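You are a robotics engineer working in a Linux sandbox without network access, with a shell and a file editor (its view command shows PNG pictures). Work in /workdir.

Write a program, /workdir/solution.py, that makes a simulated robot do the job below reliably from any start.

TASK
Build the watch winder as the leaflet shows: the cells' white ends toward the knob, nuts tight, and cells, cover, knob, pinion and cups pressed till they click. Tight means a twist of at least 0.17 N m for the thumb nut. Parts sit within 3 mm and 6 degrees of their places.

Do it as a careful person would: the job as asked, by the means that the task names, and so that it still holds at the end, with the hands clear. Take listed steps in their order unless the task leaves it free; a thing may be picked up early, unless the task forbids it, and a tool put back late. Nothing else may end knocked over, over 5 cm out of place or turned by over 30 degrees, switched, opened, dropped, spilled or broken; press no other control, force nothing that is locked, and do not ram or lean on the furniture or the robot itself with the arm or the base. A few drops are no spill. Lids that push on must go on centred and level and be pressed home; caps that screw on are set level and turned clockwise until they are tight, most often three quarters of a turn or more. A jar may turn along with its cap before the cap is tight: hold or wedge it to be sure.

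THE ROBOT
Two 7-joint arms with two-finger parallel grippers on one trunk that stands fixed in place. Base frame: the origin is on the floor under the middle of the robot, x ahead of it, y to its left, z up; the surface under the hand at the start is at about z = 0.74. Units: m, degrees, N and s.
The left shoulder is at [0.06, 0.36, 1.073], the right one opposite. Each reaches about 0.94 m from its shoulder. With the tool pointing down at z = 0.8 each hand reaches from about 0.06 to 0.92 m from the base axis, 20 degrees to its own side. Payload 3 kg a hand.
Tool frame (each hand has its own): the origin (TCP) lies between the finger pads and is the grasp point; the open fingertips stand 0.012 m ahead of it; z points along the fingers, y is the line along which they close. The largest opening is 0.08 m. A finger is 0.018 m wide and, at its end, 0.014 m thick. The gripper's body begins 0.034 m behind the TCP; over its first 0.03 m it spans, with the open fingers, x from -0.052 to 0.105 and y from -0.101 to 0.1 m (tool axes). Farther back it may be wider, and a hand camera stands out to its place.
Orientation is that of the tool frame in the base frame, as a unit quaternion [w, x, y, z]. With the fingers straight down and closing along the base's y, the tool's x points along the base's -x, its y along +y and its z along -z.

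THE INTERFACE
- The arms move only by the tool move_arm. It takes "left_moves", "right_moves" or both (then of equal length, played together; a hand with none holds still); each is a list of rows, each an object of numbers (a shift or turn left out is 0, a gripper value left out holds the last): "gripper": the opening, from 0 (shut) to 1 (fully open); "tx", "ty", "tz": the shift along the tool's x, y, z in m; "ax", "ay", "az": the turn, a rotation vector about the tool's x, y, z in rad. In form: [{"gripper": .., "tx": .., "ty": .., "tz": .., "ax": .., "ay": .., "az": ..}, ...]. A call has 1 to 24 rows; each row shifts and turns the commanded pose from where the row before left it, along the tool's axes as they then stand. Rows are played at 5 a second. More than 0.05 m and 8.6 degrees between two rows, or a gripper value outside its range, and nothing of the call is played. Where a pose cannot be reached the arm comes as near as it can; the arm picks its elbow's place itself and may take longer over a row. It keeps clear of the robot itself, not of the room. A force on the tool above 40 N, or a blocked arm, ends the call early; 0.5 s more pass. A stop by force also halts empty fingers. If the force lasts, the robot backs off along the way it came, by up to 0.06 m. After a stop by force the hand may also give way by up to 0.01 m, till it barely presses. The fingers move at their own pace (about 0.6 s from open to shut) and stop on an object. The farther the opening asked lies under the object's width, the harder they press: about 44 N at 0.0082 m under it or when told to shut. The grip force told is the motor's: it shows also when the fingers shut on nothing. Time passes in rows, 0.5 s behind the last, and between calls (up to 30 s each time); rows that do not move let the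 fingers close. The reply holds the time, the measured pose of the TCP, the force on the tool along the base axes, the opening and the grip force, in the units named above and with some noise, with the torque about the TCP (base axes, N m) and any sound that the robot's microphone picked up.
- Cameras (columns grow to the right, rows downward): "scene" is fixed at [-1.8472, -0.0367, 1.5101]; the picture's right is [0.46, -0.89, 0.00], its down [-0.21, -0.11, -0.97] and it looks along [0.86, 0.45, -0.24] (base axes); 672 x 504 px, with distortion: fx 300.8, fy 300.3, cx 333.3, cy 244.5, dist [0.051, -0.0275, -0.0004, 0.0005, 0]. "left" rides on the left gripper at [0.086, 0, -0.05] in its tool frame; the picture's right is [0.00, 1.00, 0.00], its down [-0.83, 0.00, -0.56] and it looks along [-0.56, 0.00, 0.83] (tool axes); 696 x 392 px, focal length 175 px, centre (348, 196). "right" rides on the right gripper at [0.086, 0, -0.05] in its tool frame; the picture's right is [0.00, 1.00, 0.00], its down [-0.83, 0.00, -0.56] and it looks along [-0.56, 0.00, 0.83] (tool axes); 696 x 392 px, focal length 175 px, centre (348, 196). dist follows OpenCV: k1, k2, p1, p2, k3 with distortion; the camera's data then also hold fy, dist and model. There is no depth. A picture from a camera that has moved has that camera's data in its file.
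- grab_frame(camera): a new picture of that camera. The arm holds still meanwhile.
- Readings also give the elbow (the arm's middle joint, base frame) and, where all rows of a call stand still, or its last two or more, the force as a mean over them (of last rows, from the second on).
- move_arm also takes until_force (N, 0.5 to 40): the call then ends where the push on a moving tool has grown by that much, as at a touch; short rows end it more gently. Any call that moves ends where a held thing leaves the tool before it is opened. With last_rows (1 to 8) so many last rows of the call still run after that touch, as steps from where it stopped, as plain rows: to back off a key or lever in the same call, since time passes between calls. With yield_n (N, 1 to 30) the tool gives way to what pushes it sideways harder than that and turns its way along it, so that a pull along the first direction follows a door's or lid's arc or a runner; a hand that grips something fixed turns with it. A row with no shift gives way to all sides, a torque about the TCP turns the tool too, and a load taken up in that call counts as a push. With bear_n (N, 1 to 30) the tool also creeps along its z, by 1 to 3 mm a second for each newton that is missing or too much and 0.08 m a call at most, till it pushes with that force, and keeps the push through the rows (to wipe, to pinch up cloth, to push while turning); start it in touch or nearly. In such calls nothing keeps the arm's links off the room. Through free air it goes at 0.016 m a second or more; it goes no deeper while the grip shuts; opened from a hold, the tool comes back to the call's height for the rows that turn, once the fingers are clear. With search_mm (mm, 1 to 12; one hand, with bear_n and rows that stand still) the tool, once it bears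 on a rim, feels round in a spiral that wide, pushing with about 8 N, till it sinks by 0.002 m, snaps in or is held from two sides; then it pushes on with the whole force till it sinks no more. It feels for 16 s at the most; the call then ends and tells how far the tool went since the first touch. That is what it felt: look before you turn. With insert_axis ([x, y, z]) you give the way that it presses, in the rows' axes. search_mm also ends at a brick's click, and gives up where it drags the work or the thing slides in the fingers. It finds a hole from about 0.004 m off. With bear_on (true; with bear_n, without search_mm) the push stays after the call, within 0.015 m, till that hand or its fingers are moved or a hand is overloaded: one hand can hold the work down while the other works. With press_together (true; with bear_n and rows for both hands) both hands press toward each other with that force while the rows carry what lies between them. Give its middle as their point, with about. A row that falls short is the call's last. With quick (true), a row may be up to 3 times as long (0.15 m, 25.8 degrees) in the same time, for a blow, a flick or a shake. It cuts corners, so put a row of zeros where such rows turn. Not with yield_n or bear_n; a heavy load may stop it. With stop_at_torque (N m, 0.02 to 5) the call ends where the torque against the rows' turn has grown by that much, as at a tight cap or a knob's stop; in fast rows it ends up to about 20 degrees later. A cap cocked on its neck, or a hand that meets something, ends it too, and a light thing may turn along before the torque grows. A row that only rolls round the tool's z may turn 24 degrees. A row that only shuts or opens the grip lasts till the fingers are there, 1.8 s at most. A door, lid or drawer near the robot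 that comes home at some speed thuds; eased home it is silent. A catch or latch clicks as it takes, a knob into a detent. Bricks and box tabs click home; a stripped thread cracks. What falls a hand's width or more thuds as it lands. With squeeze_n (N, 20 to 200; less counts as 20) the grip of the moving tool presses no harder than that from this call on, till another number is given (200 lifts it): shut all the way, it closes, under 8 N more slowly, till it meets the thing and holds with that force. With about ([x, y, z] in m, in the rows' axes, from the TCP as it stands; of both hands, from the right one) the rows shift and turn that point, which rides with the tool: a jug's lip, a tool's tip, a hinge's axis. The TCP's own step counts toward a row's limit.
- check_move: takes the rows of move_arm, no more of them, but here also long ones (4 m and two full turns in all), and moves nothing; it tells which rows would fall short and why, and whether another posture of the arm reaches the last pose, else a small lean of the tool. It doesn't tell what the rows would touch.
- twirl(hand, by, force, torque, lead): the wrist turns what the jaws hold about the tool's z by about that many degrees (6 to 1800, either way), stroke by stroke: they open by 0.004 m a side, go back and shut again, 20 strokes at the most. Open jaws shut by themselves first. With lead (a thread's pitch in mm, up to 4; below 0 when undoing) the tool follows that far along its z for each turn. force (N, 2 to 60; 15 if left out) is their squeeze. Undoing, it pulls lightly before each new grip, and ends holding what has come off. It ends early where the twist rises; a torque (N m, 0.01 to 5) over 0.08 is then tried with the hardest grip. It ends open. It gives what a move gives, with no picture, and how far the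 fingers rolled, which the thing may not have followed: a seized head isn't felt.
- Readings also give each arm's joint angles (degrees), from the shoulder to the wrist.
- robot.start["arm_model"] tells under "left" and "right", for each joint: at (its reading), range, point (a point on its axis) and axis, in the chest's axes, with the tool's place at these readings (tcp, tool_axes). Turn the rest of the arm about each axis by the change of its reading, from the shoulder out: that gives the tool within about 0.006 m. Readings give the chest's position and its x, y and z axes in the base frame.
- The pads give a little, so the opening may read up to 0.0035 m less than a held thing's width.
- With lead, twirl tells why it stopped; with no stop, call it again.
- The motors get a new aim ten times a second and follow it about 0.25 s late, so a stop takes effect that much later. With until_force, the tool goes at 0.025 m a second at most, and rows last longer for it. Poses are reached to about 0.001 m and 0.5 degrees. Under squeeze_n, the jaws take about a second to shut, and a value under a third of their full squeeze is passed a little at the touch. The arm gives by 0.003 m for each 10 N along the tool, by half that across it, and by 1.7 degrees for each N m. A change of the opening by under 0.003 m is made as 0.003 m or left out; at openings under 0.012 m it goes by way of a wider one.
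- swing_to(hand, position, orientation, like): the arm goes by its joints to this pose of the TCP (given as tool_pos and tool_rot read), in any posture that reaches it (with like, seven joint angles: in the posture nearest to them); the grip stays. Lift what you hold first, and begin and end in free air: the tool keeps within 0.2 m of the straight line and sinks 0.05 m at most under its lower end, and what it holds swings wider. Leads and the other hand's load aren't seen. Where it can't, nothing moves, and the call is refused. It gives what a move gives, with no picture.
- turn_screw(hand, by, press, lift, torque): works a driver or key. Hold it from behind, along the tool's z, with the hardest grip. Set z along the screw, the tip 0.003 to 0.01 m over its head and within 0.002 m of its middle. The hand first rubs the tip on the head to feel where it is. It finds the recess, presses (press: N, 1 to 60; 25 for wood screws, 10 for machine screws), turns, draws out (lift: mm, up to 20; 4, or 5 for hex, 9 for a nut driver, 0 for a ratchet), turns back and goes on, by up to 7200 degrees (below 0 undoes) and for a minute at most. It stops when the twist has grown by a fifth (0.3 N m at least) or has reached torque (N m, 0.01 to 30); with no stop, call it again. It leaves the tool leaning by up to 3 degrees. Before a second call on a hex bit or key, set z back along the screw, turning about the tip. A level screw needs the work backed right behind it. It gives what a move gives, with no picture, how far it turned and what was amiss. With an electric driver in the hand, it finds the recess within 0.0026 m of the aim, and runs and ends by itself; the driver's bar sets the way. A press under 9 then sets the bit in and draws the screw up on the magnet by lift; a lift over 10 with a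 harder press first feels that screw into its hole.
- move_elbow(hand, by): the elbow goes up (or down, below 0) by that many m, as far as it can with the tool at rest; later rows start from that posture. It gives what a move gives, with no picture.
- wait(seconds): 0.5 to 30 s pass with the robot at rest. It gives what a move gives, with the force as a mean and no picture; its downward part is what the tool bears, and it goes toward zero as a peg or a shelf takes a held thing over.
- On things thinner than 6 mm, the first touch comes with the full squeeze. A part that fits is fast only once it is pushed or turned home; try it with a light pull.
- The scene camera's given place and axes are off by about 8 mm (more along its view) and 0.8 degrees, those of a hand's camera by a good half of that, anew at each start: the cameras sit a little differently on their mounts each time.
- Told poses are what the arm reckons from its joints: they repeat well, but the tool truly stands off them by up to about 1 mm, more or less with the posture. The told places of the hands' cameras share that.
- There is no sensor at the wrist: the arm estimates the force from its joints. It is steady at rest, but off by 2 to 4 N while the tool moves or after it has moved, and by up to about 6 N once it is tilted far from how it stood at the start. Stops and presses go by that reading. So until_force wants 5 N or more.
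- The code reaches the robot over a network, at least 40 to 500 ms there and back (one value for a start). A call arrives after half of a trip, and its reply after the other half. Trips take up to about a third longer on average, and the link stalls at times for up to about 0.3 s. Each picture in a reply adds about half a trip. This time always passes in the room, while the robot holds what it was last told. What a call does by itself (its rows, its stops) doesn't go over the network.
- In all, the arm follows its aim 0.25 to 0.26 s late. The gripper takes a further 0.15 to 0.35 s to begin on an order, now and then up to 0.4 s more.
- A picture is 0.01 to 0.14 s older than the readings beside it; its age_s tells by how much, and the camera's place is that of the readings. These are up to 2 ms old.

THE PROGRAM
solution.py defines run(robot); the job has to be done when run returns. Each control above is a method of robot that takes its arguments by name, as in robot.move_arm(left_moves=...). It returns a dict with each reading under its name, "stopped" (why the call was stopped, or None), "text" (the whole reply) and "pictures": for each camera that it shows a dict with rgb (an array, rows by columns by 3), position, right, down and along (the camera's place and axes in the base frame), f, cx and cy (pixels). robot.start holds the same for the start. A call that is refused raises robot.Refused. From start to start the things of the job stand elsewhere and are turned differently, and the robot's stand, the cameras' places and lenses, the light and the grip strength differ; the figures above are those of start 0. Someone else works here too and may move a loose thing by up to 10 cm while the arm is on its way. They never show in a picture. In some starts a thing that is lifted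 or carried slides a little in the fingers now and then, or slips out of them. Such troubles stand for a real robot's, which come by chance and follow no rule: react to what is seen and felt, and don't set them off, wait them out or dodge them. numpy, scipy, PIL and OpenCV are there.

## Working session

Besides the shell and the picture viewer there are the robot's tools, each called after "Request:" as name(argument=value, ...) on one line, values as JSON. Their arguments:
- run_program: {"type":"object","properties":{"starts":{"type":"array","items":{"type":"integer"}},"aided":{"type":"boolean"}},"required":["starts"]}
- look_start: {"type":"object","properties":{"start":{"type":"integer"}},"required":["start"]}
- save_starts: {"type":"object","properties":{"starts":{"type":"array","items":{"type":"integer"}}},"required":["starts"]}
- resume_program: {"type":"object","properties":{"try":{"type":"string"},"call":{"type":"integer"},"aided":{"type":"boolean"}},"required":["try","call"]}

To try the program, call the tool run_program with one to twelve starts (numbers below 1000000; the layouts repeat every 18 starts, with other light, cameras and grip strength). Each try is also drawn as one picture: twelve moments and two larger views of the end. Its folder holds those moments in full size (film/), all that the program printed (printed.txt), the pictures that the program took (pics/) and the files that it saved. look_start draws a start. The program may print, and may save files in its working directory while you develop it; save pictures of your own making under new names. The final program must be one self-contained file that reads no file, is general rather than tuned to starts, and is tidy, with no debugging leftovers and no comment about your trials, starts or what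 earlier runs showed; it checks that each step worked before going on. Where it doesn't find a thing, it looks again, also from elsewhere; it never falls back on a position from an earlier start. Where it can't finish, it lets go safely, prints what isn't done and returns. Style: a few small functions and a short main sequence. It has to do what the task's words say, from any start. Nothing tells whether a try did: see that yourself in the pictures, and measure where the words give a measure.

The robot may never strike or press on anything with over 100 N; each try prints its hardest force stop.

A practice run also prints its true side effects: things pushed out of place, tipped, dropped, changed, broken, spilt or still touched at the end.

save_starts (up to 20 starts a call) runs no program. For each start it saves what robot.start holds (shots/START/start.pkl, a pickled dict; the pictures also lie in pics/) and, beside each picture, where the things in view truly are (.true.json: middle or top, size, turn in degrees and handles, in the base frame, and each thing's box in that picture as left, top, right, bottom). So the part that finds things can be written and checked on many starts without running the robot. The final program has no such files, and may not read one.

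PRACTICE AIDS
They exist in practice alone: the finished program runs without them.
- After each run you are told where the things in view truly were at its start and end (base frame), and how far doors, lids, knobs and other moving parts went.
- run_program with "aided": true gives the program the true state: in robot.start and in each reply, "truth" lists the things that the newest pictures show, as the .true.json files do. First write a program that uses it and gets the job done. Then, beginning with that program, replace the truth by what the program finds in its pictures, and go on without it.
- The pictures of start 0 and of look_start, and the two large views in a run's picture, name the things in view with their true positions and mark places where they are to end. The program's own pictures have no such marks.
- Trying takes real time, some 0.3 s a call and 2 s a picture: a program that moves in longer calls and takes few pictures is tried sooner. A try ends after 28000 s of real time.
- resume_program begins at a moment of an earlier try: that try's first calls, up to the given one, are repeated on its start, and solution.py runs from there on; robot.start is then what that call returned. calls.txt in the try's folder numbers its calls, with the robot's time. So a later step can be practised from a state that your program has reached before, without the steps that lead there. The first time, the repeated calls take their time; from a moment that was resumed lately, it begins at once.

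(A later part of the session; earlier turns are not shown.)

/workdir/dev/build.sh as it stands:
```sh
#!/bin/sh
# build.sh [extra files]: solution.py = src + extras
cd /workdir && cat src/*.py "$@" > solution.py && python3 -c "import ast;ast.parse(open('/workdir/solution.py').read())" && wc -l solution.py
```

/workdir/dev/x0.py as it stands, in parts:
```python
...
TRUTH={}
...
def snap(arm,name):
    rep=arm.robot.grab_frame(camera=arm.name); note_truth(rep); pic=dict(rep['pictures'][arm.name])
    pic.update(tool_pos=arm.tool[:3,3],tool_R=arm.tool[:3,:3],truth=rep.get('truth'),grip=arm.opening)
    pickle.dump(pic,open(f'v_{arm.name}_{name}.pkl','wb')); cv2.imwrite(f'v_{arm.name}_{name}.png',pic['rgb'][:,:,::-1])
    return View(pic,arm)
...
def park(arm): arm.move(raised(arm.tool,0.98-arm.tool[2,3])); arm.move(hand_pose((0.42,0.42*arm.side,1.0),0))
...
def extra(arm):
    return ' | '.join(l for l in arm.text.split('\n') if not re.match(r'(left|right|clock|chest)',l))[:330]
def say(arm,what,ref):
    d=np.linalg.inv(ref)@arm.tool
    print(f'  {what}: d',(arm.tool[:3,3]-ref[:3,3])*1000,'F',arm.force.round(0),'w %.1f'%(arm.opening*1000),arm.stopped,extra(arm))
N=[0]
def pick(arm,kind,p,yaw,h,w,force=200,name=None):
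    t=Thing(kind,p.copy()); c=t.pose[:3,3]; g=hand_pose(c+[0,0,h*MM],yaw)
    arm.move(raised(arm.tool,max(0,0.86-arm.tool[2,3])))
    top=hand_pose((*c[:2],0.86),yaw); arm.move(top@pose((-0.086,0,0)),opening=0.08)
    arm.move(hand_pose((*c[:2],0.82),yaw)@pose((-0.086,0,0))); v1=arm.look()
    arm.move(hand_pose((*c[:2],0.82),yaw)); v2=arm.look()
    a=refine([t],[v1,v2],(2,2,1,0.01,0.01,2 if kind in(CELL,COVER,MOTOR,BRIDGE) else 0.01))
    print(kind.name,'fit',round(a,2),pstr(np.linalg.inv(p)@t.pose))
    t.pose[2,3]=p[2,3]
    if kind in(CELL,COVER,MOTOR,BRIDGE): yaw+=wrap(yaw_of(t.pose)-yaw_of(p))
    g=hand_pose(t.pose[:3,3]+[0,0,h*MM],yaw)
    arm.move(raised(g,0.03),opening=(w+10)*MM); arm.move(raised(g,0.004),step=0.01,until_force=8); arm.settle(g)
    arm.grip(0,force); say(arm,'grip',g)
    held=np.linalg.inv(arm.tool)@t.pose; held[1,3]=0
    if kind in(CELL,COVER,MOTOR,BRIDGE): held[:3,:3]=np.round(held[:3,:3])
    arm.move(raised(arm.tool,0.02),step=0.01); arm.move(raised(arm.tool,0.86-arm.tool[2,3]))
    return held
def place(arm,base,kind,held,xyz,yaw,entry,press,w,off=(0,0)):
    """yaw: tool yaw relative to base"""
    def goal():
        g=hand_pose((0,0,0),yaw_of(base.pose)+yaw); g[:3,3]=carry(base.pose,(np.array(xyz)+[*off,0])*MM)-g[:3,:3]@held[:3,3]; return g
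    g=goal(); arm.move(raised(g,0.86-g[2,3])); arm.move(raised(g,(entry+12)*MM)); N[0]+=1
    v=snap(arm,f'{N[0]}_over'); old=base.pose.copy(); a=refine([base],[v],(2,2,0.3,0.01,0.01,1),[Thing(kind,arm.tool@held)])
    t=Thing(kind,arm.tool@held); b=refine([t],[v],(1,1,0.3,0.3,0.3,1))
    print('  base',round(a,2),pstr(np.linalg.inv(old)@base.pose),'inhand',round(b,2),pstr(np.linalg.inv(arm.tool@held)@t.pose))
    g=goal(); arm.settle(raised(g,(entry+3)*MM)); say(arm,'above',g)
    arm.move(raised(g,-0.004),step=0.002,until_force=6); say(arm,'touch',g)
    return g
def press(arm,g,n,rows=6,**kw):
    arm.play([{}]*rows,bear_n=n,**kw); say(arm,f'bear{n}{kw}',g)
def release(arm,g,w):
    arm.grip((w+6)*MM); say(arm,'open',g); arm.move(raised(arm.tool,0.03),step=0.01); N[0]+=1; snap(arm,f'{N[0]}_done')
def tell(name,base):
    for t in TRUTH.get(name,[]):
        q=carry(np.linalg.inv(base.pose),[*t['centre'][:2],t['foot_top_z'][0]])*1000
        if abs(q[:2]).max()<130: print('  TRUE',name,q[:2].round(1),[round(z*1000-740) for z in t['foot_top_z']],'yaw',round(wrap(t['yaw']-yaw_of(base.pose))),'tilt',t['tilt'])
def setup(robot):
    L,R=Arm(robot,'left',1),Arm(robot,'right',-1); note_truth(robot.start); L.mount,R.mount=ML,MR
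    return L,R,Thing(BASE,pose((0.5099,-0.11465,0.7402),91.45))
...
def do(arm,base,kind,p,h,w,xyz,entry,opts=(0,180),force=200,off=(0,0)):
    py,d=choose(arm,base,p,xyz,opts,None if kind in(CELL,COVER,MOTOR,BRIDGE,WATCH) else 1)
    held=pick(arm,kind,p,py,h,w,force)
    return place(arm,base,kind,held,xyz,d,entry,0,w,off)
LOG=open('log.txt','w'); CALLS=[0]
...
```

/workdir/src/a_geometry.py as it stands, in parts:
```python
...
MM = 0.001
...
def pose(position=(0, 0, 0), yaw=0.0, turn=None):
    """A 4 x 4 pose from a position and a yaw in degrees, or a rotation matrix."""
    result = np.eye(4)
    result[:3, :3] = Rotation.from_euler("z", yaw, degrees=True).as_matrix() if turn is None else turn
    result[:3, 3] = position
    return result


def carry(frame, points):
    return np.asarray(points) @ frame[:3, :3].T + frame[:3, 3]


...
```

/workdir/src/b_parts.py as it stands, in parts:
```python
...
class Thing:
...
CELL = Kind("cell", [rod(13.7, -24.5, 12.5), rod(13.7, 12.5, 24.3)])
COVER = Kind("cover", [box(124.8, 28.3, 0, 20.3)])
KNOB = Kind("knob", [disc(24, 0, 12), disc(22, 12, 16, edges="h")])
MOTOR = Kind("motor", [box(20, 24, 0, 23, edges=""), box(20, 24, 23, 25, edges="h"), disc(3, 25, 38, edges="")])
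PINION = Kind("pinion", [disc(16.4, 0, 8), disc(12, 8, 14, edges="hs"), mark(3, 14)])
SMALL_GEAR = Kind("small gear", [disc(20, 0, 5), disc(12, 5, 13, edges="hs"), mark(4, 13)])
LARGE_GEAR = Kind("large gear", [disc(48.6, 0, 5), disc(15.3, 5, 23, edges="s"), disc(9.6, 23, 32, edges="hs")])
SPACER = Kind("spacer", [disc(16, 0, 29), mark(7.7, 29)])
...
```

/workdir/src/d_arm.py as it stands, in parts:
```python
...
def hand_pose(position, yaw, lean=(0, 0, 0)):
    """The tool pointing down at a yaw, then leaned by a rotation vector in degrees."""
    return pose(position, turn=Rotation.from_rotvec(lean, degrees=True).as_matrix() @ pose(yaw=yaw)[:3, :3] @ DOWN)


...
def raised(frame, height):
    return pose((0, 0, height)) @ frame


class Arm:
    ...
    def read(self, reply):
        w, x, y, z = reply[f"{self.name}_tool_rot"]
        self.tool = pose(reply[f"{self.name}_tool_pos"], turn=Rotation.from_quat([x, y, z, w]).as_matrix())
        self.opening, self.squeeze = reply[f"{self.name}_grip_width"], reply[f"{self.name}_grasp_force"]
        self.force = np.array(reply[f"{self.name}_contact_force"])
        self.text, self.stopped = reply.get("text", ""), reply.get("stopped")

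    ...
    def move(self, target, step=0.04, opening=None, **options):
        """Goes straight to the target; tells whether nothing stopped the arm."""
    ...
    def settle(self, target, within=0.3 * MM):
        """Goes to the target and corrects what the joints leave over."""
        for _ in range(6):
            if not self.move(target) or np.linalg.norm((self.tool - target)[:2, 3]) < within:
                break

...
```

Request:
run_program(starts=[16])

```text
start 16: the program ran to its end; ended at 37 s after 21 calls; force stops 0; side effects: none; picture: runs/012_start16/film.png
truly, at the start (base frame, m): winder base middle [0.51, -0.115, 0.775], turned 92.0 degrees; motor middle [0.608, 0.137, 0.759], turned -22.0 degrees; large gear middle [0.631, 0.353, 0.756], turned -141.0 degrees; spacer middle [0.493, 0.48, 0.754], turned 82.0 degrees; large gear middle [0.625, 0.239, 0.756], turned 171.0 degrees; brass bridge middle [0.374, -0.053, 0.757], turned -74.0 degrees; gold watch middle [0.586, -0.299, 0.758], turned 24.0 degrees; silver watch middle [0.636, -0.096, 0.758], turned -66.0 degrees; cell middle [0.474, 0.386, 0.747], turned -32.0 degrees; cell middle [0.462, 0.166, 0.747], turned 34.0 degrees; cell cover middle [0.506, 0.286, 0.75], turned -97.0 degrees; watch cup middle [0.44, -0.439, 0.754], turned 83.0 degrees; thumb nut middle [0.53, -0.418, 0.747], turned 136.0 degrees; speed knob middle [0.686, -0.361, 0.748], turned -25.0 degrees; leaflet middle [0.805, -0.032, 0.873], turned -93.0 degrees; bridge rest middle [0.374, -0.053, 0.747], turned -74.0 degrees
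truly, at the end (base frame, m): winder base middle [0.51, -0.115, 0.775], turned 92.0 degrees; motor middle [0.608, 0.137, 0.759], turned -22.0 degrees; large gear middle [0.631, 0.353, 0.756], turned -141.0 degrees; spacer middle [0.493, 0.48, 0.754], turned 82.0 degrees; large gear middle [0.625, 0.239, 0.756], turned 171.0 degrees; brass bridge middle [0.374, -0.053, 0.757], turned -74.0 degrees; gold watch middle [0.586, -0.299, 0.758], turned 24.0 degrees; silver watch middle [0.636, -0.096, 0.758], turned -66.0 degrees; cell middle [0.474, 0.386, 0.747], turned -32.0 degrees; cell middle [0.462, 0.166, 0.747], turned 34.0 degrees; cell cover middle [0.506, 0.286, 0.75], turned -97.0 degrees; thumb nut middle [0.334, -0.234, 0.747], turned -1.0 degrees; watch cup middle [0.44, -0.439, 0.754], turned 83.0 degrees; thumb nut middle [0.53, -0.418, 0.747], turned 136.0 degrees; watch cup middle [0.31, -0.307, 0.754], turned 48.0 degrees; speed knob middle [0.686, -0.361, 0.748], turned -25.0 degrees
-6.] el [ -12.  366. 1392.] F [ 2. -0. -0.] w 80.1 None 
7.5 l [473.3 386.7 860.4] yaw -32.0 j [  5.   2.  -9. 154.   1.  24. -36.] el [ 156.  364. 1385.] F [2. 1. 1.] w 80.1 None 
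   wanted (0.474, 0.386, 0.86) -32
8.7 l [475.3 386.3 759.6] yaw -31.9 j [  2.  22.  -3. 150.   8.   8. -42.] el [ 254.  359. 1335.] F [-1.  1.  1.] w 80.1 None 
   wanted (0.474, 0.386, 0.76) -32
10.1 l [473.7 385.9 860.6] yaw -31.9 j [  6.   2.  -9. 154.   1.  24. -36.] el [ 156.  364. 1385.] F [ 0.  0. -2.] w 80.1 None 
   wanted (0.474, 0.386, 0.86) -32
13.2 l [547.6 -84.8 860.6] yaw -88.1 j [ 32.  35.  11. 102.  -9.  44. -40.] el [ 261.  214. 1286.] F [ 1. -0. -0.] w 80.1 None 
   wanted (0.548, -0.085, 0.86) -88
14.1 l [548.7 -84.9 820.1] yaw -87.7 j [ 32.  39.  11. 101. -10.  40. -39.] el [ 274.  206. 1266.] F [1. 2. 1.] w 80.1 None 
   wanted (0.548, -0.085, 0.82) -88
15.2 l [ 547.3 -143.   819.4] yaw -88.2 j [ 37.  46.  11.  90. -11.  46. -36.] el [ 277.  178. 1236.] F [ 0.  0. -2.] w 80.1 None 
   wanted (0.548, -0.143, 0.82) -88
16.2 l [ 548.9 -142.7  860.4] yaw -88.2 j [ 36.  42.  12.  90. -10.  50. -36.] el [ 268.  187. 1255.] F [ 0.  0. -2.] w 80.1 None 
   wanted (0.548, -0.143, 0.86) -88
19.6 l [470.5 385.7 857. ] yaw -31.7 j [  4.   3.  -7. 154.   3.  23. -38.] el [ 157.  364. 1385.] F [ 0. -2.  1.] w 80.1 None 
   wanted (0.474, 0.386, 0.86) -32
23.0 l [ 548.2 -143.2  857. ] yaw 0.0 j [44. 42.  2. 89. -2. 50. 47.] el [ 252.  168. 1254.] F [ 0.  2. -1.] w 80.1 None 
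   wanted (0.548, -0.143, 0.86) 0
23.9 l [ 548.1 -143.7  820.4] yaw -0.1 j [44. 45.  2. 90. -2. 45. 47.] el [ 259.  162. 1239.] F [ 1.  1. -1.] w 80.1 None 
   wanted (0.548, -0.143, 0.82) 0
25.1 l [ 547.5 -248.9  859.7] yaw 0.0 j [50. 59.  2. 58. -2. 63. 52.] el [ 259.  118. 1167.] F [ 0.  2. -1.] w 80.1 None 
   wanted (0.548, -0.25, 0.86) 0
29.3 l [419.9 420.9 998. ] yaw -0.1 j [ 12. -29. -23. 157. -14.  50.   1.] el [ -16.  410. 1387.] F [ 1. -1. -1.] w 80.1 None 
   wanted (0.42, 0.42, 1.0) 0
30.6 l [420.2 420.  998.1] yaw -0.1 j [ -2. -27.  -8. 157.  -4.  50.  -6.] el [ -10.  368. 1392.] F [ 0. -0. -1.] w 80.1 None 
33.5 l [ 548.1 -143.2  840.4] yaw 0.1 j [45. 43.  1. 90. -1. 47. 46.] el [ 253.  163. 1248.] F [ 1.  1. -0.] w 80.1 None 
36.4 l [ 548.2 -142.4  819.5] yaw -88.1 j [ 32.  46.  17.  90. -17.  46. -33.] el [ 288.  190. 1233.] F [ 1.  0. -1.] w 80.1 None 
37.4 l [ 547.8 -199.5  840.2] yaw -87.9 j [ 37.  52.  17.  75. -16.  55. -31.] el [ 285.  162. 1204.] F [-0.  1. -2.] w 80.1 None
```

```bash
cd /workdir
cat > dev/x2.py <<'EOF'
def run(robot):
    L,R,base=setup(robot); park(R); park(L)
    held=pick(L,CELL,pose((0.474,0.386,0.74),-32),-32,13,14); g=hand_pose((0.474,0.386,0.753),60); L.move(raised(g,0.02)); L.move(raised(g,-0.002),step=0.002,until_force=6); say(L,'down',g); release(L,g,14)
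    g=do(L,base,CELL,pose((0.474,0.386,0.74),60),13,14,(29,-38,22),12); press(L,g,15,12); press(L,g,28,12); release(L,g,14); tell('cell',base)
    g=do(L,base,CELL,pose((0.462,0.166,0.74),34),13,14,(-29,-38,22),12); press(L,g,28,20); release(L,g,14); tell('cell',base)
    g=do(L,base,COVER,pose((0.506,0.286,0.74),-97),20,28,(0,-38,21),15); press(L,g,10,12); press(L,g,28,20); release(L,g,28); tell('cell cover',base)
EOF
dev/build.sh dev/x0.py dev/x2.py
```

```text
463 solution.py
```

Request:
run_program(starts=[16], aided=true)

```text
start 16: the program ran to its end; ended at 138 s after 106 calls; force stops 0; side effects: none; picture: runs/013_start16/film.png
truly, at the start (base frame, m): winder base middle [0.51, -0.115, 0.775], turned 92.0 degrees; motor middle [0.608, 0.137, 0.759], turned -22.0 degrees; large gear middle [0.631, 0.353, 0.756], turned -141.0 degrees; spacer middle [0.493, 0.48, 0.754], turned 82.0 degrees; large gear middle [0.625, 0.239, 0.756], turned 171.0 degrees; brass bridge middle [0.374, -0.053, 0.757], turned -74.0 degrees; gold watch middle [0.586, -0.299, 0.758], turned 24.0 degrees; silver watch middle [0.636, -0.096, 0.758], turned -66.0 degrees; cell middle [0.474, 0.386, 0.747], turned -32.0 degrees; cell middle [0.462, 0.166, 0.747], turned 34.0 degrees; cell cover middle [0.506, 0.286, 0.75], turned -97.0 degrees; watch cup middle [0.44, -0.439, 0.754], turned 83.0 degrees; thumb nut middle [0.53, -0.418, 0.747], turned 136.0 degrees; speed knob middle [0.686, -0.361, 0.748], turned -25.0 degrees; leaflet middle [0.805, -0.032, 0.873], turned -93.0 degrees; bridge rest middle [0.374, -0.053, 0.747], turned -74.0 degrees
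truly, at the end (base frame, m): winder base middle [0.51, -0.114, 0.775], turned 92.0 degrees; large gear middle [0.631, 0.353, 0.756], turned -141.0 degrees; brass bridge middle [0.374, -0.053, 0.757], turned -74.0 degrees; gold watch middle [0.586, -0.299, 0.758], turned 24.0 degrees; silver watch middle [0.636, -0.096, 0.758], turned -66.0 degrees; cell cover middle [0.548, -0.113, 0.773], turned 92.0 degrees; thumb nut middle [0.334, -0.234, 0.747], turned -1.0 degrees; watch cup middle [0.44, -0.439, 0.754], turned 83.0 degrees; thumb nut middle [0.53, -0.418, 0.747], turned 136.0 degrees; watch cup middle [0.31, -0.307, 0.754], turned 48.0 degrees; speed knob middle [0.686, -0.361, 0.748], turned -25.0 degrees; bridge rest middle [0.374, -0.053, 0.747], turned -74.0 degrees; leaflet middle [0.805, -0.032, 0.873], turned -93.0 degrees; cell rest middle [0.39, 0.195, 0.746], turned -90.0 degrees
  0.  ] inhand 0.69 [ 0.05 -0.19  0.07  0.   -0.08  0.07]
  above: d [-0.28  0.1  15.09] F [1. 0. 0.] w 13.0 None 
  touch: d [ 0.22 -0.5   8.09] F [0. 1. 1.] w 13.0 stopped in row 6 (left hand): the force on the tool changed by as much as was asked; the commanded pose now lies on the row's line, as far along as the tool got stopped in row 6 (left hand): the force on the tool changed by as much as was asked; the commanded pose now lies on the row's line, as far along as the tool got
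  bear15{}: d [ 0.32 -0.6   2.59] F [-5.  5. 15.] w 13.0 None heard: snap
  bear28{}: d [ 0.22 -0.4   1.99] F [-8.  9. 28.] w 13.0 None 
  open: d [ 0.52 -0.8   1.29] F [1. 1. 1.] w 19.8 None 
  TRUE cell [ 29.6 -37.9] [25, 39] yaw 0 tilt 1
cell fit 0.95 [-0.41 -0.72  0.32  0.   -0.    0.39]
  grip: d [-0.07  0.03 -0.2 ] F [ 2.  1. -0.] w 13.0 None 
  base 0.87 [ 0.26 -0.34  0.01  0.   -0.    0.09] inhand 0.65 [-0.19 -0.18  0.07  0.   -0.16 -0.11]
  above: d [-0.03 -0.89 15.87] F [ 0.  2. -2.] w 13.0 None 
  touch: d [-0.03 -0.29  8.17] F [-0.  1.  0.] w 13.0 stopped in row 6 (left hand): the force on the tool changed by as much as was asked; the commanded pose now lies on the row's line, as far along as the tool got stopped in row 6 (left hand): the force on the tool changed by as much as was asked; the commanded pose now lies on the row's line, as far along as the tool got
  bear28{}: d [ 0.37 -0.59  2.07] F [-7.  9. 27.] w 13.0 None heard: snap
  open: d [ 0.47 -0.79  0.97] F [1. 0. 1.] w 19.8 None 
  TRUE cell [ 29.3 -37.6] [25, 39] yaw -1 tilt 1
  TRUE cell [-28.8 -38.1] [25, 39] yaw 0 tilt 1
cover fit 0.98 [-0.24 -0.42 -0.63  0.   -0.   -0.43]
  grip: d [ 0.18  0.31 -0.1 ] F [ 0.  1. -0.] w 27.6 None 
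  base 0.92 [-0.28 -0.03 -0.04 -0.   -0.    0.03] inhand 0.77 [ 0.45 -0.6  -0.58  0.06  0.38 -0.35]
  above: d [-0.19 -0.07 18.61] F [ 0.  1. -0.] w 27.6 None 
  touch: d [-0.09 -0.67  2.11] F [0. 1. 1.] w 27.6 stopped in row 11 (left hand): the force on the tool changed by as much as was asked; the commanded pose now lies on the row's line, as far along as the tool got stopped in row 11 (left hand): the force on the tool changed by as much as was asked; the commanded pose now lies on the row's line, as far along as the tool got
  bear10{}: d [ 0.11 -0.97  1.91] F [-1.  1.  9.] w 27.3 None 
  bear28{}: d [-0.09 -1.27 -1.09] F [-8.  7. 27.] w 27.3 None heard: snap
  open: d [-0.09 -1.17 -1.09] F [ 2.  0. -0.] w 34.3 None 
  TRUE cell cover [  0.5 -37.8] [22, 43] yaw 0 tilt 0
```

```bash
cd /workdir
python3 - <<'EOF'
s=open('/workdir/dev/x0.py').read()
s=s.replace("""if not re.match(r'(left|right|clock|chest)',l))[:330]""","""if not re.match(r'(left|right|clock|chest)',l)).replace('the force on the tool changed by as much as was asked; the commanded pose now lies on the row\\'s line, as far along as the tool got','TOUCH')[:400]""")
s=s.replace("""'w %.1f'%(arm.opening*1000),arm.stopped,extra(arm))""","""'w %.1f'%(arm.opening*1000),extra(arm))""")
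open('/workdir/dev/x0.py','w').write(s)
EOF
cat > dev/x2.py <<'EOF'
def run(robot):
    L,R,base=setup(robot); L.move(raised(L.tool,0.05))
    g=do(L,base,MOTOR,pose((0.608,0.137,0.74),-22),30,24,(0,20,7),15); press(L,g,8,8); release(L,g,24); tell('motor',base)
    g=do(L,base,PINION,pose((0.406,0.387,0.74)),13.5,15,(0,20,33),12); press(L,g,10,10);  press(L,g,28,16); release(L,g,15); tell('red pinion',base)
    g=do(L,base,SMALL_GEAR,pose((0.329,0.206,0.74)),18,12,(17.5,20,35),10); press(L,g,6,8); release(L,g,12); tell('small gear',base)
    L.move(hand_pose((0.45,0.15,0.95),0)); snap(L,'top'); print({k:[t['centre'] for t in v] for k,v in TRUTH.items() if k in('small gear','spacer')})
    g=do(L,base,LARGE_GEAR,pose((0.631,0.353,0.74)),22,15,(52,20,35),23); press(L,g,6,8); release(L,g,15); tell('large gear',base)
    park(L)
    g=do(R,base,KNOB,pose((0.686,-0.361,0.74)),18,24,(86,-38,22),10); press(R,g,10,10); press(R,g,28,16); release(R,g,24); tell('speed knob',base)
    park(R)
EOF
dev/build.sh dev/x0.py dev/x2.py
```

```text
467 solution.py
```

Request:
resume_program(try="013_start16", call=105, aided=true)

```text
start 16: the program ran to its end; ended at 318 s after 149 calls; force stops 0; side effects: none; picture: runs/014_start16/film.png
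truly, at the start (base frame, m): winder base middle [0.51, -0.115, 0.775], turned 92.0 degrees; motor middle [0.608, 0.137, 0.759], turned -22.0 degrees; large gear middle [0.631, 0.353, 0.756], turned -141.0 degrees; spacer middle [0.493, 0.48, 0.754], turned 82.0 degrees; large gear middle [0.625, 0.239, 0.756], turned 171.0 degrees; brass bridge middle [0.374, -0.053, 0.757], turned -74.0 degrees; gold watch middle [0.586, -0.299, 0.758], turned 24.0 degrees; silver watch middle [0.636, -0.096, 0.758], turned -66.0 degrees; cell middle [0.474, 0.386, 0.747], turned -32.0 degrees; cell middle [0.462, 0.166, 0.747], turned 34.0 degrees; cell cover middle [0.506, 0.286, 0.75], turned -97.0 degrees; watch cup middle [0.44, -0.439, 0.754], turned 83.0 degrees; thumb nut middle [0.53, -0.418, 0.747], turned 136.0 degrees; speed knob middle [0.686, -0.361, 0.748], turned -25.0 degrees; leaflet middle [0.805, -0.032, 0.873], turned -93.0 degrees; bridge rest middle [0.374, -0.053, 0.747], turned -74.0 degrees
truly, at the end (base frame, m): winder base middle [0.51, -0.115, 0.775], turned 92.0 degrees; motor middle [0.49, -0.115, 0.767], turned 92.0 degrees; small gear middle [0.49, -0.097, 0.783], turned -90.0 degrees; large gear middle [0.489, -0.063, 0.792], turned 176.0 degrees; large gear middle [0.625, 0.239, 0.756], turned 171.0 degrees; brass bridge middle [0.374, -0.053, 0.757], turned -74.0 degrees; gold watch middle [0.586, -0.299, 0.758], turned 24.0 degrees; silver watch middle [0.636, -0.096, 0.758], turned -66.0 degrees; cell cover middle [0.548, -0.113, 0.773], turned 92.0 degrees; red pinion middle [0.49, -0.115, 0.782], turned 13.0 degrees; thumb nut middle [0.334, -0.234, 0.747], turned -1.0 degrees; watch cup middle [0.44, -0.439, 0.754], turned 83.0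 degrees; thumb nut middle [0.53, -0.418, 0.747], turned 136.0 degrees; watch cup middle [0.31, -0.307, 0.754], turned 48.0 degrees; speed knob middle [0.546, -0.028, 0.771], turned 17.0 degrees; cell rest middle [0.39, 0.195, 0.746], turned -90.0 degrees
-0.13 -0.23  1.05] F [-0.  1.  1.] w 23.4 stopped in row 12 (left hand): TOUCH
  bear8{}: d [ 0.07 -0.33  0.95] F [-2.  3.  7.] w 23.4 
  open: d [-0.03 -0.33  0.95] F [-1.  1.  1.] w 30.4 
  TRUE motor [ 0.2 20.3] [8, 46] yaw 0 tilt 0
pinion fit 0.9 [ 0.85  0.44 -0.64 -0.   -0.   -0.  ]
  grip: d [ 0.15 -0.14  0.5 ] F [0. 0. 0.] w 13.8 
  base 0.94 [ 0.13 -0.05  0.07  0.    0.    0.  ] inhand 0.73 [-0.02  0.84 -0.05 -0.01  0.02 -0.01]
  above: d [ 0.01 -0.05 15.58] F [ 1.  0. -0.] w 13.8 
  touch: d [ 0.71 -0.05  3.18] F [-0. -0.  1.] w 13.8 stopped in row 8 (left hand): TOUCH
  bear10{}: d [ 0.71 -0.55  2.98] F [-4.  3. 11.] w 13.8 
  bear28{}: d [ 0.11 -1.25  0.58] F [-7.  6. 27.] w 13.8 heard: snap
  open: d [ 0.11 -1.15  0.58] F [1. 0. 1.] w 20.8 
  TRUE red pinion [ 0.1 20.4] [35, 49] yaw -79 tilt 0
small gear fit 0.82 [ 0.54 -0.26 -0.38  0.    0.   -0.  ]
  grip: d [-0.14 -0.04  0.  ] F [-1.  0.  1.] w 11.2 
  base 0.96 [-0.12 -0.12  0.06  0.    0.   -0.04] inhand 0.73 [ 0.58 -0.15  0.06  0.01  0.01  0.  ]
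  above: d [-0.43  0.35 13.02] F [1. 1. 0.] w 11.2 
  touch: d [-0.33  0.05  9.82] F [ 0. -1.  0.] w 11.2 stopped in row 4 (left hand): TOUCH
  bear6{}: d [-0.53  0.15  4.92] F [-0.  0.  1.] w 11.2 
  open: d [-0.53  0.15  5.12] F [-0.  0.  1.] w 18.2 
  TRUE small gear [18.2 20. ] [36, 49] yaw 178 tilt 0
{'spacer': [[0.493, 0.48, 0.754], [0.335, 0.278, 0.754]], 'small gear': [[0.49, -0.097, 0.783], [0.331, 0.106, 0.747]]}
large gear fit 0.66 [ 0.55  0.45  0.26  0.    0.   -0.  ]
  grip: d [0.55 0.05 0.4 ] F [-1. -0. -1.] w 15.6 
  base 0.75 [ 0.46 -0.06 -0.19  0.    0.    0.11] inhand 0.64 [-0.17  1.13 -0.12 -0.02  0.02 -0.01]
  above: d [ 0.05 -0.05 26.01] F [ 1.  0. -1.] w 15.6 
  touch: d [-0.15 -0.55  1.21] F [ 0.  1. -1.] w 15.6 stopped in row 16 (left hand): TOUCH
  bear6{}: d [-0.15 -0.65  1.21] F [-1.  3.  4.] w 15.6 
  open: d [-0.15 -0.55  1.21] F [ 1.  1. -1.] w 20.5 
  TRUE large gear [51.8 20.1] [36, 68] yaw 84 tilt 0
knob fit 0.64 [-0.17 -0.35 -1.41  0.   -0.    0.  ]
  grip: d [-0.33 -0.05 -0.1 ] F [ 1.  0. -0.] w 22.6 
  base 0.58 [ 0.32 -1.17  0.03  0.   -0.   -0.12] inhand 0.75 [ 0.31  0.15 -0.12 -0.06  0.09 -0.  ]
  above: d [ 0.02 -0.89 12.89] F [ 0.  1. -1.] w 22.6 
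  touch: d [-0.08 -0.99 10.79] F [ 0.  0. -2.] w 22.6 stopped in row 4 (right hand): TOUCH
  bear10{}: d [-0.08 -0.79 10.69] F [-4. -2.  9.] w 22.6 
  bear28{}: d [-1.28  2.41  3.19] F [-12.  -0.  27.] w 22.9 
  open: d [-0.28  2.31  2.69] F [-0.  2. -0.] w 29.9
```

```bash
cd /workdir && cat runs/014_start16/printed.txt | (head -5; tail -2); ls runs/014_start16; python3 -c "
import cv2,numpy as np,glob
fs=sorted(glob.glob('runs/014_start16/v_*.png')); fs=[f for f in fs if 'top' not in f]
ims=[cv2.resize(cv2.imread(f)[130:380,180:520],None,fx=1.5,fy=1.5,interpolation=cv2.INTER_CUBIC) for f in fs if any(k in f for k in ['_3_','_4_','_5_','_6_','_7_','_8_','_9_','_10_','_1_'])]
print([f[-20:] for f in fs])
cv2.imwrite('pics/a.png',np.vstack([np.hstack(ims[i:i+3]) for i in (0,3,6)]))
"
```

```text
motor fit 0.87 [ 0.37 -0.12  0.21  0.   -0.   -0.33]
  grip: d [ 0.1  -0.25  0.4 ] F [-1. -1. -0.] w 23.4 
  base 0.99 [-0.02 -0.43 -0.25  0.    0.    0.14] inhand 0.55 [-0.6   0.    0.11  0.01  0.01  0.11]
  above: d [ 0.17 -0.13 18.45] F [1. 1. 0.] w 23.4 
  touch: d [-0.13 -0.23  1.05] F [-0.  1.  1.] w 23.4 stopped in row 12 (left hand): TOUCH
calls.txt
film
film.png
log.txt
pics
printed.txt
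solution.py
v_left_1_over.pkl
v_left_1_over.png
v_left_2_done.pkl
v_left_2_done.png
v_left_3_over.pkl
v_left_3_over.png
v_left_4_done.pkl
v_left_4_done.png
v_left_5_over.pkl
v_left_5_over.png
v_left_6_done.pkl
v_left_6_done.png
v_left_7_over.pkl
v_left_7_over.png
v_left_8_done.pkl
v_left_8_done.png
v_left_top.pkl
v_left_top.png
v_right_10_done.pkl
v_right_10_done.png
v_right_9_over.pkl
v_right_9_over.png
['16/v_left_1_over.png', '16/v_left_2_done.png', '16/v_left_3_over.png', '16/v_left_4_done.png', '16/v_left_5_over.png', '16/v_left_6_done.png', '16/v_left_7_over.png', '16/v_left_8_done.png', '/v_right_10_done.png', '6/v_right_9_over.png']
```

View /workdir/pics/a.png

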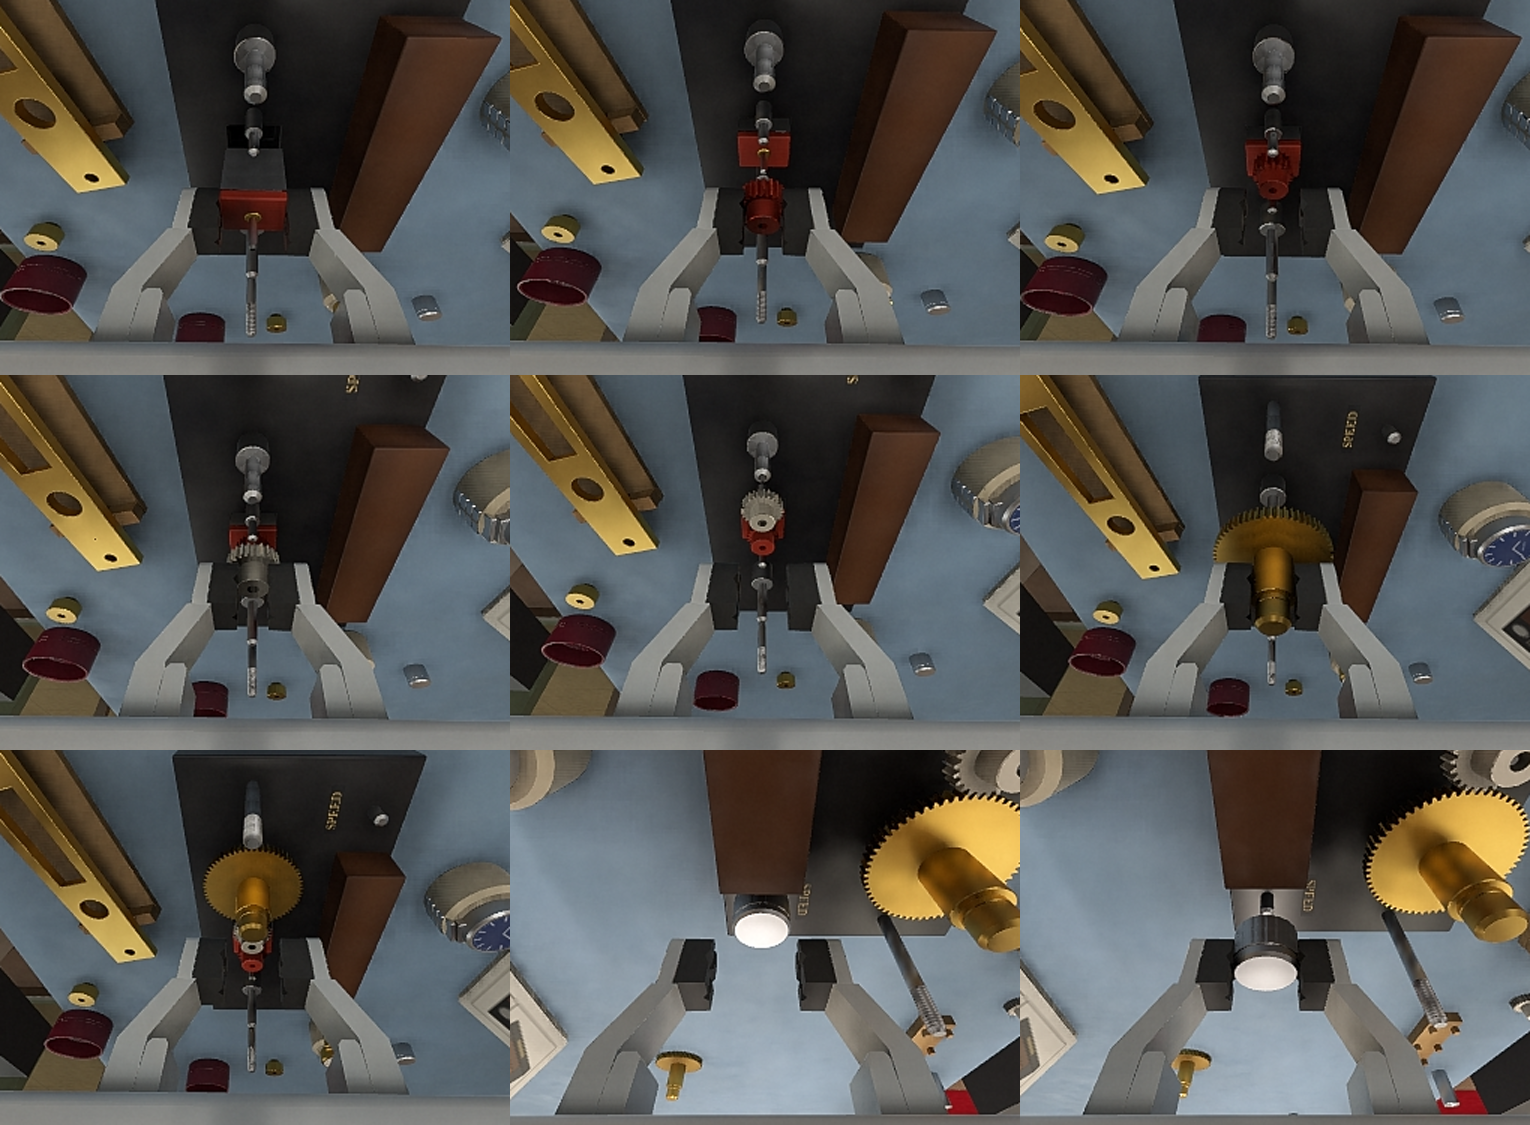

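```bash
cd /workdir
python3 - <<'EOF'
s=open('/workdir/dev/x0.py').read()
s=s.replace("[Thing(kind,arm.tool@held)])\n    t=","[Thing(kind,arm.tool@held)]+[Thing(k,base.pose@pose(np.array(p)*MM)) for k,p in SEATED])\n    t=")
s=s.replace("N=[0]\n","N=[0]\nSEATED=[]\n")
s=s.replace("    return place(arm,base,kind,held,xyz,d,entry,0,w,off)","    g=place(arm,base,kind,held,xyz,d,entry,0,w,off); SEATED.append((kind,xyz)); return g")
s=s.replace("def tell(name,base):","def tell(name,base):\n    print(end='')")
open('/workdir/dev/x0.py','w').write(s)
EOF
cat > dev/x2.py <<'EOF'
def run(robot):
    L,R,base=setup(robot)
    SEATED.extend([(COVER,(0,-38,22)),(KNOB,(86,-38,23)),(MOTOR,(0,20,8)),(LARGE_GEAR,(52,20,36))])
    g=hand_pose(carry(base.pose,np.array([86,-38,39+12])*MM),-88.5); R.move(raised(g,0.06),opening=0); R.move(raised(g,0.005)); R.settle(raised(g,0.004)); R.move(raised(g,-0.004),step=0.002,until_force=6); say(R,'knob touch',g)
    press(R,g,28,14); R.move(raised(g,0.005));  R.move(raised(g,-0.004),step=0.002,until_force=6); say(R,'knob touch',g); R.move(raised(g,0.06)); park(R)
    g=do(L,base,SMALL_GEAR,pose((0.331,0.106,0.74)),18,12,(-17.5,20,36),10,off=(1.5,1)); press(L,g,8,6,search_mm=4); release(L,g,12); tell('small gear',base)
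    g=do(L,base,LARGE_GEAR,pose((0.625,0.239,0.74)),22,15,(-52,20,36),23,off=(-2,1.5)); press(L,g,8,6,search_mm=4); L.move(raised(g,-0.003),step=0.002,until_force=6); say(L,'down',g); release(L,g,15); tell('large gear',base)
    g=do(L,base,SPACER,pose((0.493,0.48,0.74)),27,16,(98,20,21),50); release(L,g,16); tell('spacer',base)
    g=do(L,base,SPACER,pose((0.335,0.278,0.74)),27,16,(-98,20,21),50,off=(1,-1));  press(L,g,8,6,search_mm=4); L.move(raised(g,-0.003),step=0.002,until_force=6); say(L,'down',g); release(L,g,16); tell('spacer',base)
    park(L)
EOF
sed -i 's/g=goal(); arm.move(raised(g,0.86-g\[2,3\]))/g=goal(); arm.move(raised(g,0.88-g[2,3]))/; s/arm.move(raised(arm.tool,0.86-arm.tool\[2,3\]))$/arm.move(raised(arm.tool,0.88-arm.tool[2,3]))/; s/max(0,0.86-arm.tool\[2,3\])/max(0,0.88-arm.tool[2,3])/; s/top=hand_pose((\*c\[:2\],0.86),yaw)/top=hand_pose((*c[:2],0.88),yaw)/' dev/x0.py
dev/build.sh dev/x0.py dev/x2.py
```

```text
469 solution.py
```

Request:
resume_program(try="014_start16", call=254, aided=true)

```text
start 16: the program ran to its end; ended at 500 s after 127 calls; force stops 0; side effects: none; picture: runs/015_start16/film.png
truly, at the start (base frame, m): winder base middle [0.51, -0.115, 0.775], turned 92.0 degrees; motor middle [0.608, 0.137, 0.759], turned -22.0 degrees; large gear middle [0.631, 0.353, 0.756], turned -141.0 degrees; spacer middle [0.493, 0.48, 0.754], turned 82.0 degrees; large gear middle [0.625, 0.239, 0.756], turned 171.0 degrees; brass bridge middle [0.374, -0.053, 0.757], turned -74.0 degrees; gold watch middle [0.586, -0.299, 0.758], turned 24.0 degrees; silver watch middle [0.636, -0.096, 0.758], turned -66.0 degrees; cell middle [0.474, 0.386, 0.747], turned -32.0 degrees; cell middle [0.462, 0.166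, 0.747], turned 34.0 degrees; cell cover middle [0.506, 0.286, 0.75], turned -97.0 degrees; watch cup middle [0.44, -0.439, 0.754], turned 83.0 degrees; thumb nut middle [0.53, -0.418, 0.747], turned 136.0 degrees; speed knob middle [0.686, -0.361, 0.748], turned -25.0 degrees; leaflet middle [0.805, -0.032, 0.873], turned -93.0 degrees; bridge rest middle [0.374, -0.053, 0.747], turned -74.0 degrees
truly, at the end (base frame, m): winder base middle [0.511, -0.115, 0.775], turned 92.0 degrees; motor middle [0.491, -0.115, 0.767], turned 92.0 degrees; small gear middle [0.49, -0.098, 0.783], turned -90.0 degrees; large gear middle [0.489, -0.064, 0.792], turned 176.0 degrees; spacer middle [0.487, -0.018, 0.776], turned 22.0 degrees; small gear middle [0.491, -0.134, 0.783], turned 27.0 degrees; large gear middle [0.492, -0.168, 0.792], turned 137.0 degrees; brass bridge middle [0.374, -0.053, 0.757], turned -74.0 degrees; gold watch middle [0.586, -0.299, 0.758], turned 24.0 degrees; silver watch middle [0.636, -0.096, 0.758], turned -66.0 degrees; cell cover middle [0.549, -0.114, 0.773], turned 92.0 degrees; red pinion middle [0.491, -0.115, 0.782], turned 14.0 degrees; thumb nut middle [0.334, -0.234, 0.747], turned -1.0 degrees; watch cup middle [0.44, -0.439, 0.754], turned 83.0 degrees; thumb nut middle [0.53, -0.418, 0.747], turned 136.0 degrees; watch cup middle [0.31, -0.307, 0.754], turned 48.0 degrees
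.] w 10.4 
  touch: d [ 0.49 -0.74  9.5 ] F [ 2. -0. -0.] w 10.4 stopped in row 5 (left hand): TOUCH
  bear8{'search_mm': 4}: d [ 0.99 -1.94 -0.5 ] F [0. 0. 1.] w 10.4 the left tool went since the first touch: [0.0002, -0.0006, -0.0094] | stopped in row 6 (left hand): it sank and bears again, or is held from two sides; the commanded pose is now the measured one
  open: d [ 0.99 -2.04 -0.5 ] F [0. 0. 0.] w 17.4 
  TRUE small gear [18.4 19.9] [36, 49] yaw 178 tilt 0
  TRUE small gear [-17.6  19.8] [36, 49] yaw -65 tilt 0
large gear fit 0.79 [ 0.94  0.37 -0.12  0.    0.    0.  ]
  grip: d [-0.74 -0.47 -0.2 ] F [ 1. -0. -1.] w 15.6 
  base 1.0 [ 0.78 -0.14 -0.13  0.   -0.   -0.  ] inhand 0.62 [-0.11  0.81 -0.05 -0.04  0.04  0.01]
  above: d [-0.74  0.07 25.64] F [ 0.  0. -2.] w 15.6 
  touch: d [ 0.36  0.27 22.34] F [ 2.  0. -2.] w 15.6 stopped in row 5 (left hand): TOUCH
  bear8{'search_mm': 4}: d [ 1.86  0.77 -0.06] F [ 4. -2. -3.] w 15.6 the left tool went since the first touch: [0.001, -0.0004, -0.0001] | stopped in row 6 (left hand): it sank and bears again, or is held from two sides; the commanded pose is now the measured one
  down: d [ 1.86  0.57 -0.26] F [ 0.  0. -1.] w 15.6 stopped in row 2 (left hand): TOUCH
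  open: d [ 0.96  0.97 -0.16] F [ 1. -0. -0.] w 21.6 
  TRUE large gear [51.6 20.1] [36, 68] yaw 84 tilt 0
  TRUE large gear [-52.4  19.9] [36, 68] yaw 45 tilt 0
spacer fit 0.62 [ 0.05 -0.27 -1.02  0.   -0.    0.  ]
  grip: d [-0.25  0.47 -0.6 ] F [ 1.  1. -0.] w 15.1 
  base 0.97 [-0.94 -0.63 -0.1   0.    0.    0.46] inhand 0.84 [ 0.08  0.6  -0.1  -0.06  0.02 -0.01]
  above: d [-0.02 -0.28 53.53] F [ 0.  2. -2.] w 15.1 
  touch: d [-0.12 -0.48  1.03] F [ 1. -0.  0.] w 15.1 stopped in row 5 (left hand): TOUCH
  open: d [-0.02 -0.58  1.03] F [ 1. -1.  0.] w 22.1 
  TRUE spacer [97.8 19.7] [22, 51] yaw -70 tilt 0
spacer fit 0.72 [ 0.8   0.01  0.15  0.   -0.    0.  ]
  grip: d [-0.4  -0.41 43.7 ] F [ 1.  1. -1.] w 0.0 
  base 1.0 [ 0.14  0.05 -0.07 -0.   -0.   -0.16] inhand 0.02 [ 0.01 -0.11  0.01  0.    0.   -0.  ]
  above: d [-0.02 -0.07 53.3 ] F [0. 1. 0.] w 0.0 
  touch: d [-0.82  0.33 -4.8 ] F [0. 0. 0.] w 0.0 
  bear8{'search_mm': 4}: d [  3.28  13.83 -13.8 ] F [-0.  1. -1.] w 0.0 the left tool went since the first touch: [0.0028, 0.0138, -0.0041]
  down: d [  2.88  10.53 -10.9 ] F [ 0.  2. -1.] w 0.0 stopped in row 5 (left hand): TOUCH
  open: d [  2.98  10.53 -10.9 ] F [ 0.  1. -1.] w 22.1 
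  TRUE spacer [97.6 20. ] [22, 51] yaw -70 tilt 0
```

```bash
cd /workdir && head -8 runs/015_start16/printed.txt | cut -c1-200; grep -n "33[0-9]\.[0-9] 27" runs/015_start16/log.txt | cut -c1-200 | head -14;  grep -n "3[23][0-9]\.[0-9] 10[0-9]" runs/015_start16/log.txt | cut -c1-200 | head -8; grep -n "3[23][0-9]\.[0-9] 20[0-9]" runs/014_start16/log.txt | cut -c1-200 | head -6;  tail -3 runs/015_start16/calls.txt
```

```text
  knob touch: d [ 0.49  1.02 -0.1 ] F [0. 1. 0.] w 0.0 stopped in row 5 (right hand): TOUCH
  bear28{}: d [ 0.59  1.12 -1.5 ] F [-8. -3. 28.] w 0.0 heard: snap
  knob touch: d [ 1.69  0.72 -1.3 ] F [-2.  1.  6.] w 0.0 stopped in row 2 (right hand): TOUCH
small gear fit 0.81 [ 0.57  0.06 -0.09 -0.    0.    0.  ]
  grip: d [-0.87 -0.26 -0.3 ] F [ 0.  0. -1.] w 10.4 
  base 1.0 [-0.23 -0.46 -0.1   0.    0.    0.09] inhand 0.9 [ 0.13 -0.25 -0.    0.02 -0.01 -0.  ]
  above: d [ 0.09  0.26 13.7 ] F [ 1.  0. -2.] w 10.4 
  touch: d [ 0.49 -0.74  9.5 ] F [ 2. -0. -0.] w 10.4 stopped in row 5 (left hand): TOUCH
90:449.1 l [335.8 277.1 819.3] yaw -61.8 j [ 77.  -7. -72. 173. -38.  12. -19.] el [ 133.  393. 1390.] F [ 1. -1.  0.] w 79.6 None 
91:450.6 l [335.4 277.7 810.7] yaw -61.8 j [ 89.  -3. -82. 174. -28.   8. -26.] el [ 142.  368. 1389.] F [ 1.  1. -1.] w 26.5 None 
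92:451.4 l [335.4 277.6 810.7] yaw -61.8 j [ 89.  -4. -82. 174. -28.   8. -26.] el [ 142.  368. 1389.] F [ 1.  1. -1.] w 26.5 None 
93:452.1 l [335.4 277.6 810.7] yaw -61.8 j [ 89.  -4. -82. 174. -28.   8. -26.] el [ 142.  368. 1389.] F [ 1.  1. -1.] w 26.5 None 
94:452.9 l [335.4 277.6 810.7] yaw -61.8 j [ 89.  -4. -82. 174. -28.   8. -26.] el [ 142.  368. 1389.] F [ 1.  1. -1.] w 26.5 None 
95:453.7 l [335.4 277.6 810.7] yaw -61.8 j [ 89.  -4. -82. 174. -28.   8. -26.] el [ 142.  368. 1389.] F [ 1.  1. -1.] w 26.5 None 
96:454.4 l [335.4 277.6 810.7] yaw -61.8 j [ 89.  -4. -82. 174. -28.   8. -26.] el [ 142.  368. 1389.] F [ 1.  1. -1.] w 26.5 None 
97:455.2 l [335.4 277.6 810.7] yaw -61.8 j [ 89.  -4. -82. 174. -28.   8. -26.] el [ 142.  368. 1389.] F [ 1.  1. -1.] w 26.5 None 
98:456.0 l [335.4 277.6 810.7] yaw -61.8 j [ 89.  -4. -82. 174. -28.   8. -26.] el [ 142.  368. 1389.] F [ 1.  1. -1.] w 26.5 None 
99:457.2 l [335.4 277.6 810.7] yaw -61.8 j [ 89.  -4. -82. 174. -28.   8. -26.] el [ 142.  368. 1389.] F [ 1.  1. -1.] w 0.0 None 
100:458.3 l [335.6 277.2 831.3] yaw -61.7 j [ 70. -14. -68. 173. -45.  18. -15.] el [ 117.  428. 1387.] F [ 1.  0. -2.] w 0.0 None 
101:459.3 l [335.4 277.1 880.2] yaw -61.7 j [ 60. -33. -58. 173. -49.  37. -13.] el [  53.  511. 1362.] F [-0. -0. -3.] w 0.0 None 
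17:343.8 l [331.3 105.8 820.3] yaw -88.2 j [ 66.   6. -21. 161.   9.  14. -52.] el [ 131.  273. 1380.] F [ 0. -1. -2.] w 79.6 None 
18:345.3 l [331.3 106.4 786.8] yaw -88.2 j [ 62.  13. -14. 159.  20.   9. -59.] el [ 149.  236. 1362.] F [ 1.  0. -1.] w 22.1 None 
19:346.9 l [331.2 105.7 762.4] yaw -87.7 j [ 54.  19.  -6. 157.  25.   5. -64.] el [ 170.  219. 1346.] F [-0.  1.  0.] w 22.1 None 
20:347.7 l [332.1 107.1 758.2] yaw -88.2 j [ 55.  20.  -6. 157.  25.   4. -64.] el [ 173.  215. 1343.] F [-1. -0. -0.] w 22.1 None 
21:348.4 l [330.8 105.6 758.2] yaw -88.2 j [ 53.  20.  -4. 157.  26.   3. -64.] el [ 175.  217. 1343.] F [-1.  0. -1.] w 22.1 None 
22:349.2 l [332.7 106.  757.9] yaw -88.2 j [ 53.  20.  -4. 157.  25.   4. -64.] el [ 175.  217. 1343.] F [-2. -0. -1.] w 22.1 None 
23:350.0 l [330.8 105.6 757.8] yaw -88.2 j [ 55.  20.  -6. 157.  25.   4. -63.] el [ 172.  214. 1343.] F [-1. -0. -1.] w 22.1 None 
24:350.8 l [332.3 106.6 757.7] yaw -88.2 j [ 53.  20.  -4. 157.  25.   4. -64.] el [ 176.  217. 1343.] F [-1.  0. -1.] w 22.1 None 
50:208.7 l [328.5 205.8 820.1] yaw -74.9 j [ 44.  -2. -15. 172.  -3.  10. -43.] el [ 126.  326. 1391.] F [-0. -1.  0.] w 79.8 None 
51:210.3 l [329.7 205.2 788. ] yaw -74.8 j [ 43.   8.  -8. 169.  20.   3. -59.] el [ 159.  283. 1374.] F [-0.  1. -1.] w 21.6 None 
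52:211.9 l [329.8 206.3 762.1] yaw -74.8 j [ 32.  15.   4. 167.  24.  -2. -63.] el [ 194.  269. 1356.] F [-1. -0.  1.] w 21.6 None 
53:212.7 l [329.2 205.7 757.6] yaw -74.7 j [ 30.  17.   6. 167.  24.  -4. -63.] el [ 202.  268. 1352.] F [-0.  0.  2.] w 21.6 None 
54:213.5 l [329.2 205.5 757.7] yaw -74.8 j [ 30.  16.   6. 167.  24.  -4. -63.] el [ 202.  268. 1353.] F [-0.  1.  1.] w 21.6 None 
55:214.3 l [329.6 206.1 758.7] yaw -74.8 j [ 32.  16.   4. 167.  24.  -4. -63.] el [ 198.  265. 1353.] F [-1.  0.  1.] w 21.6 None 
379 493.3 s grab_frame
380 494.8 s move_arm
381 499.5 s move_arm
```

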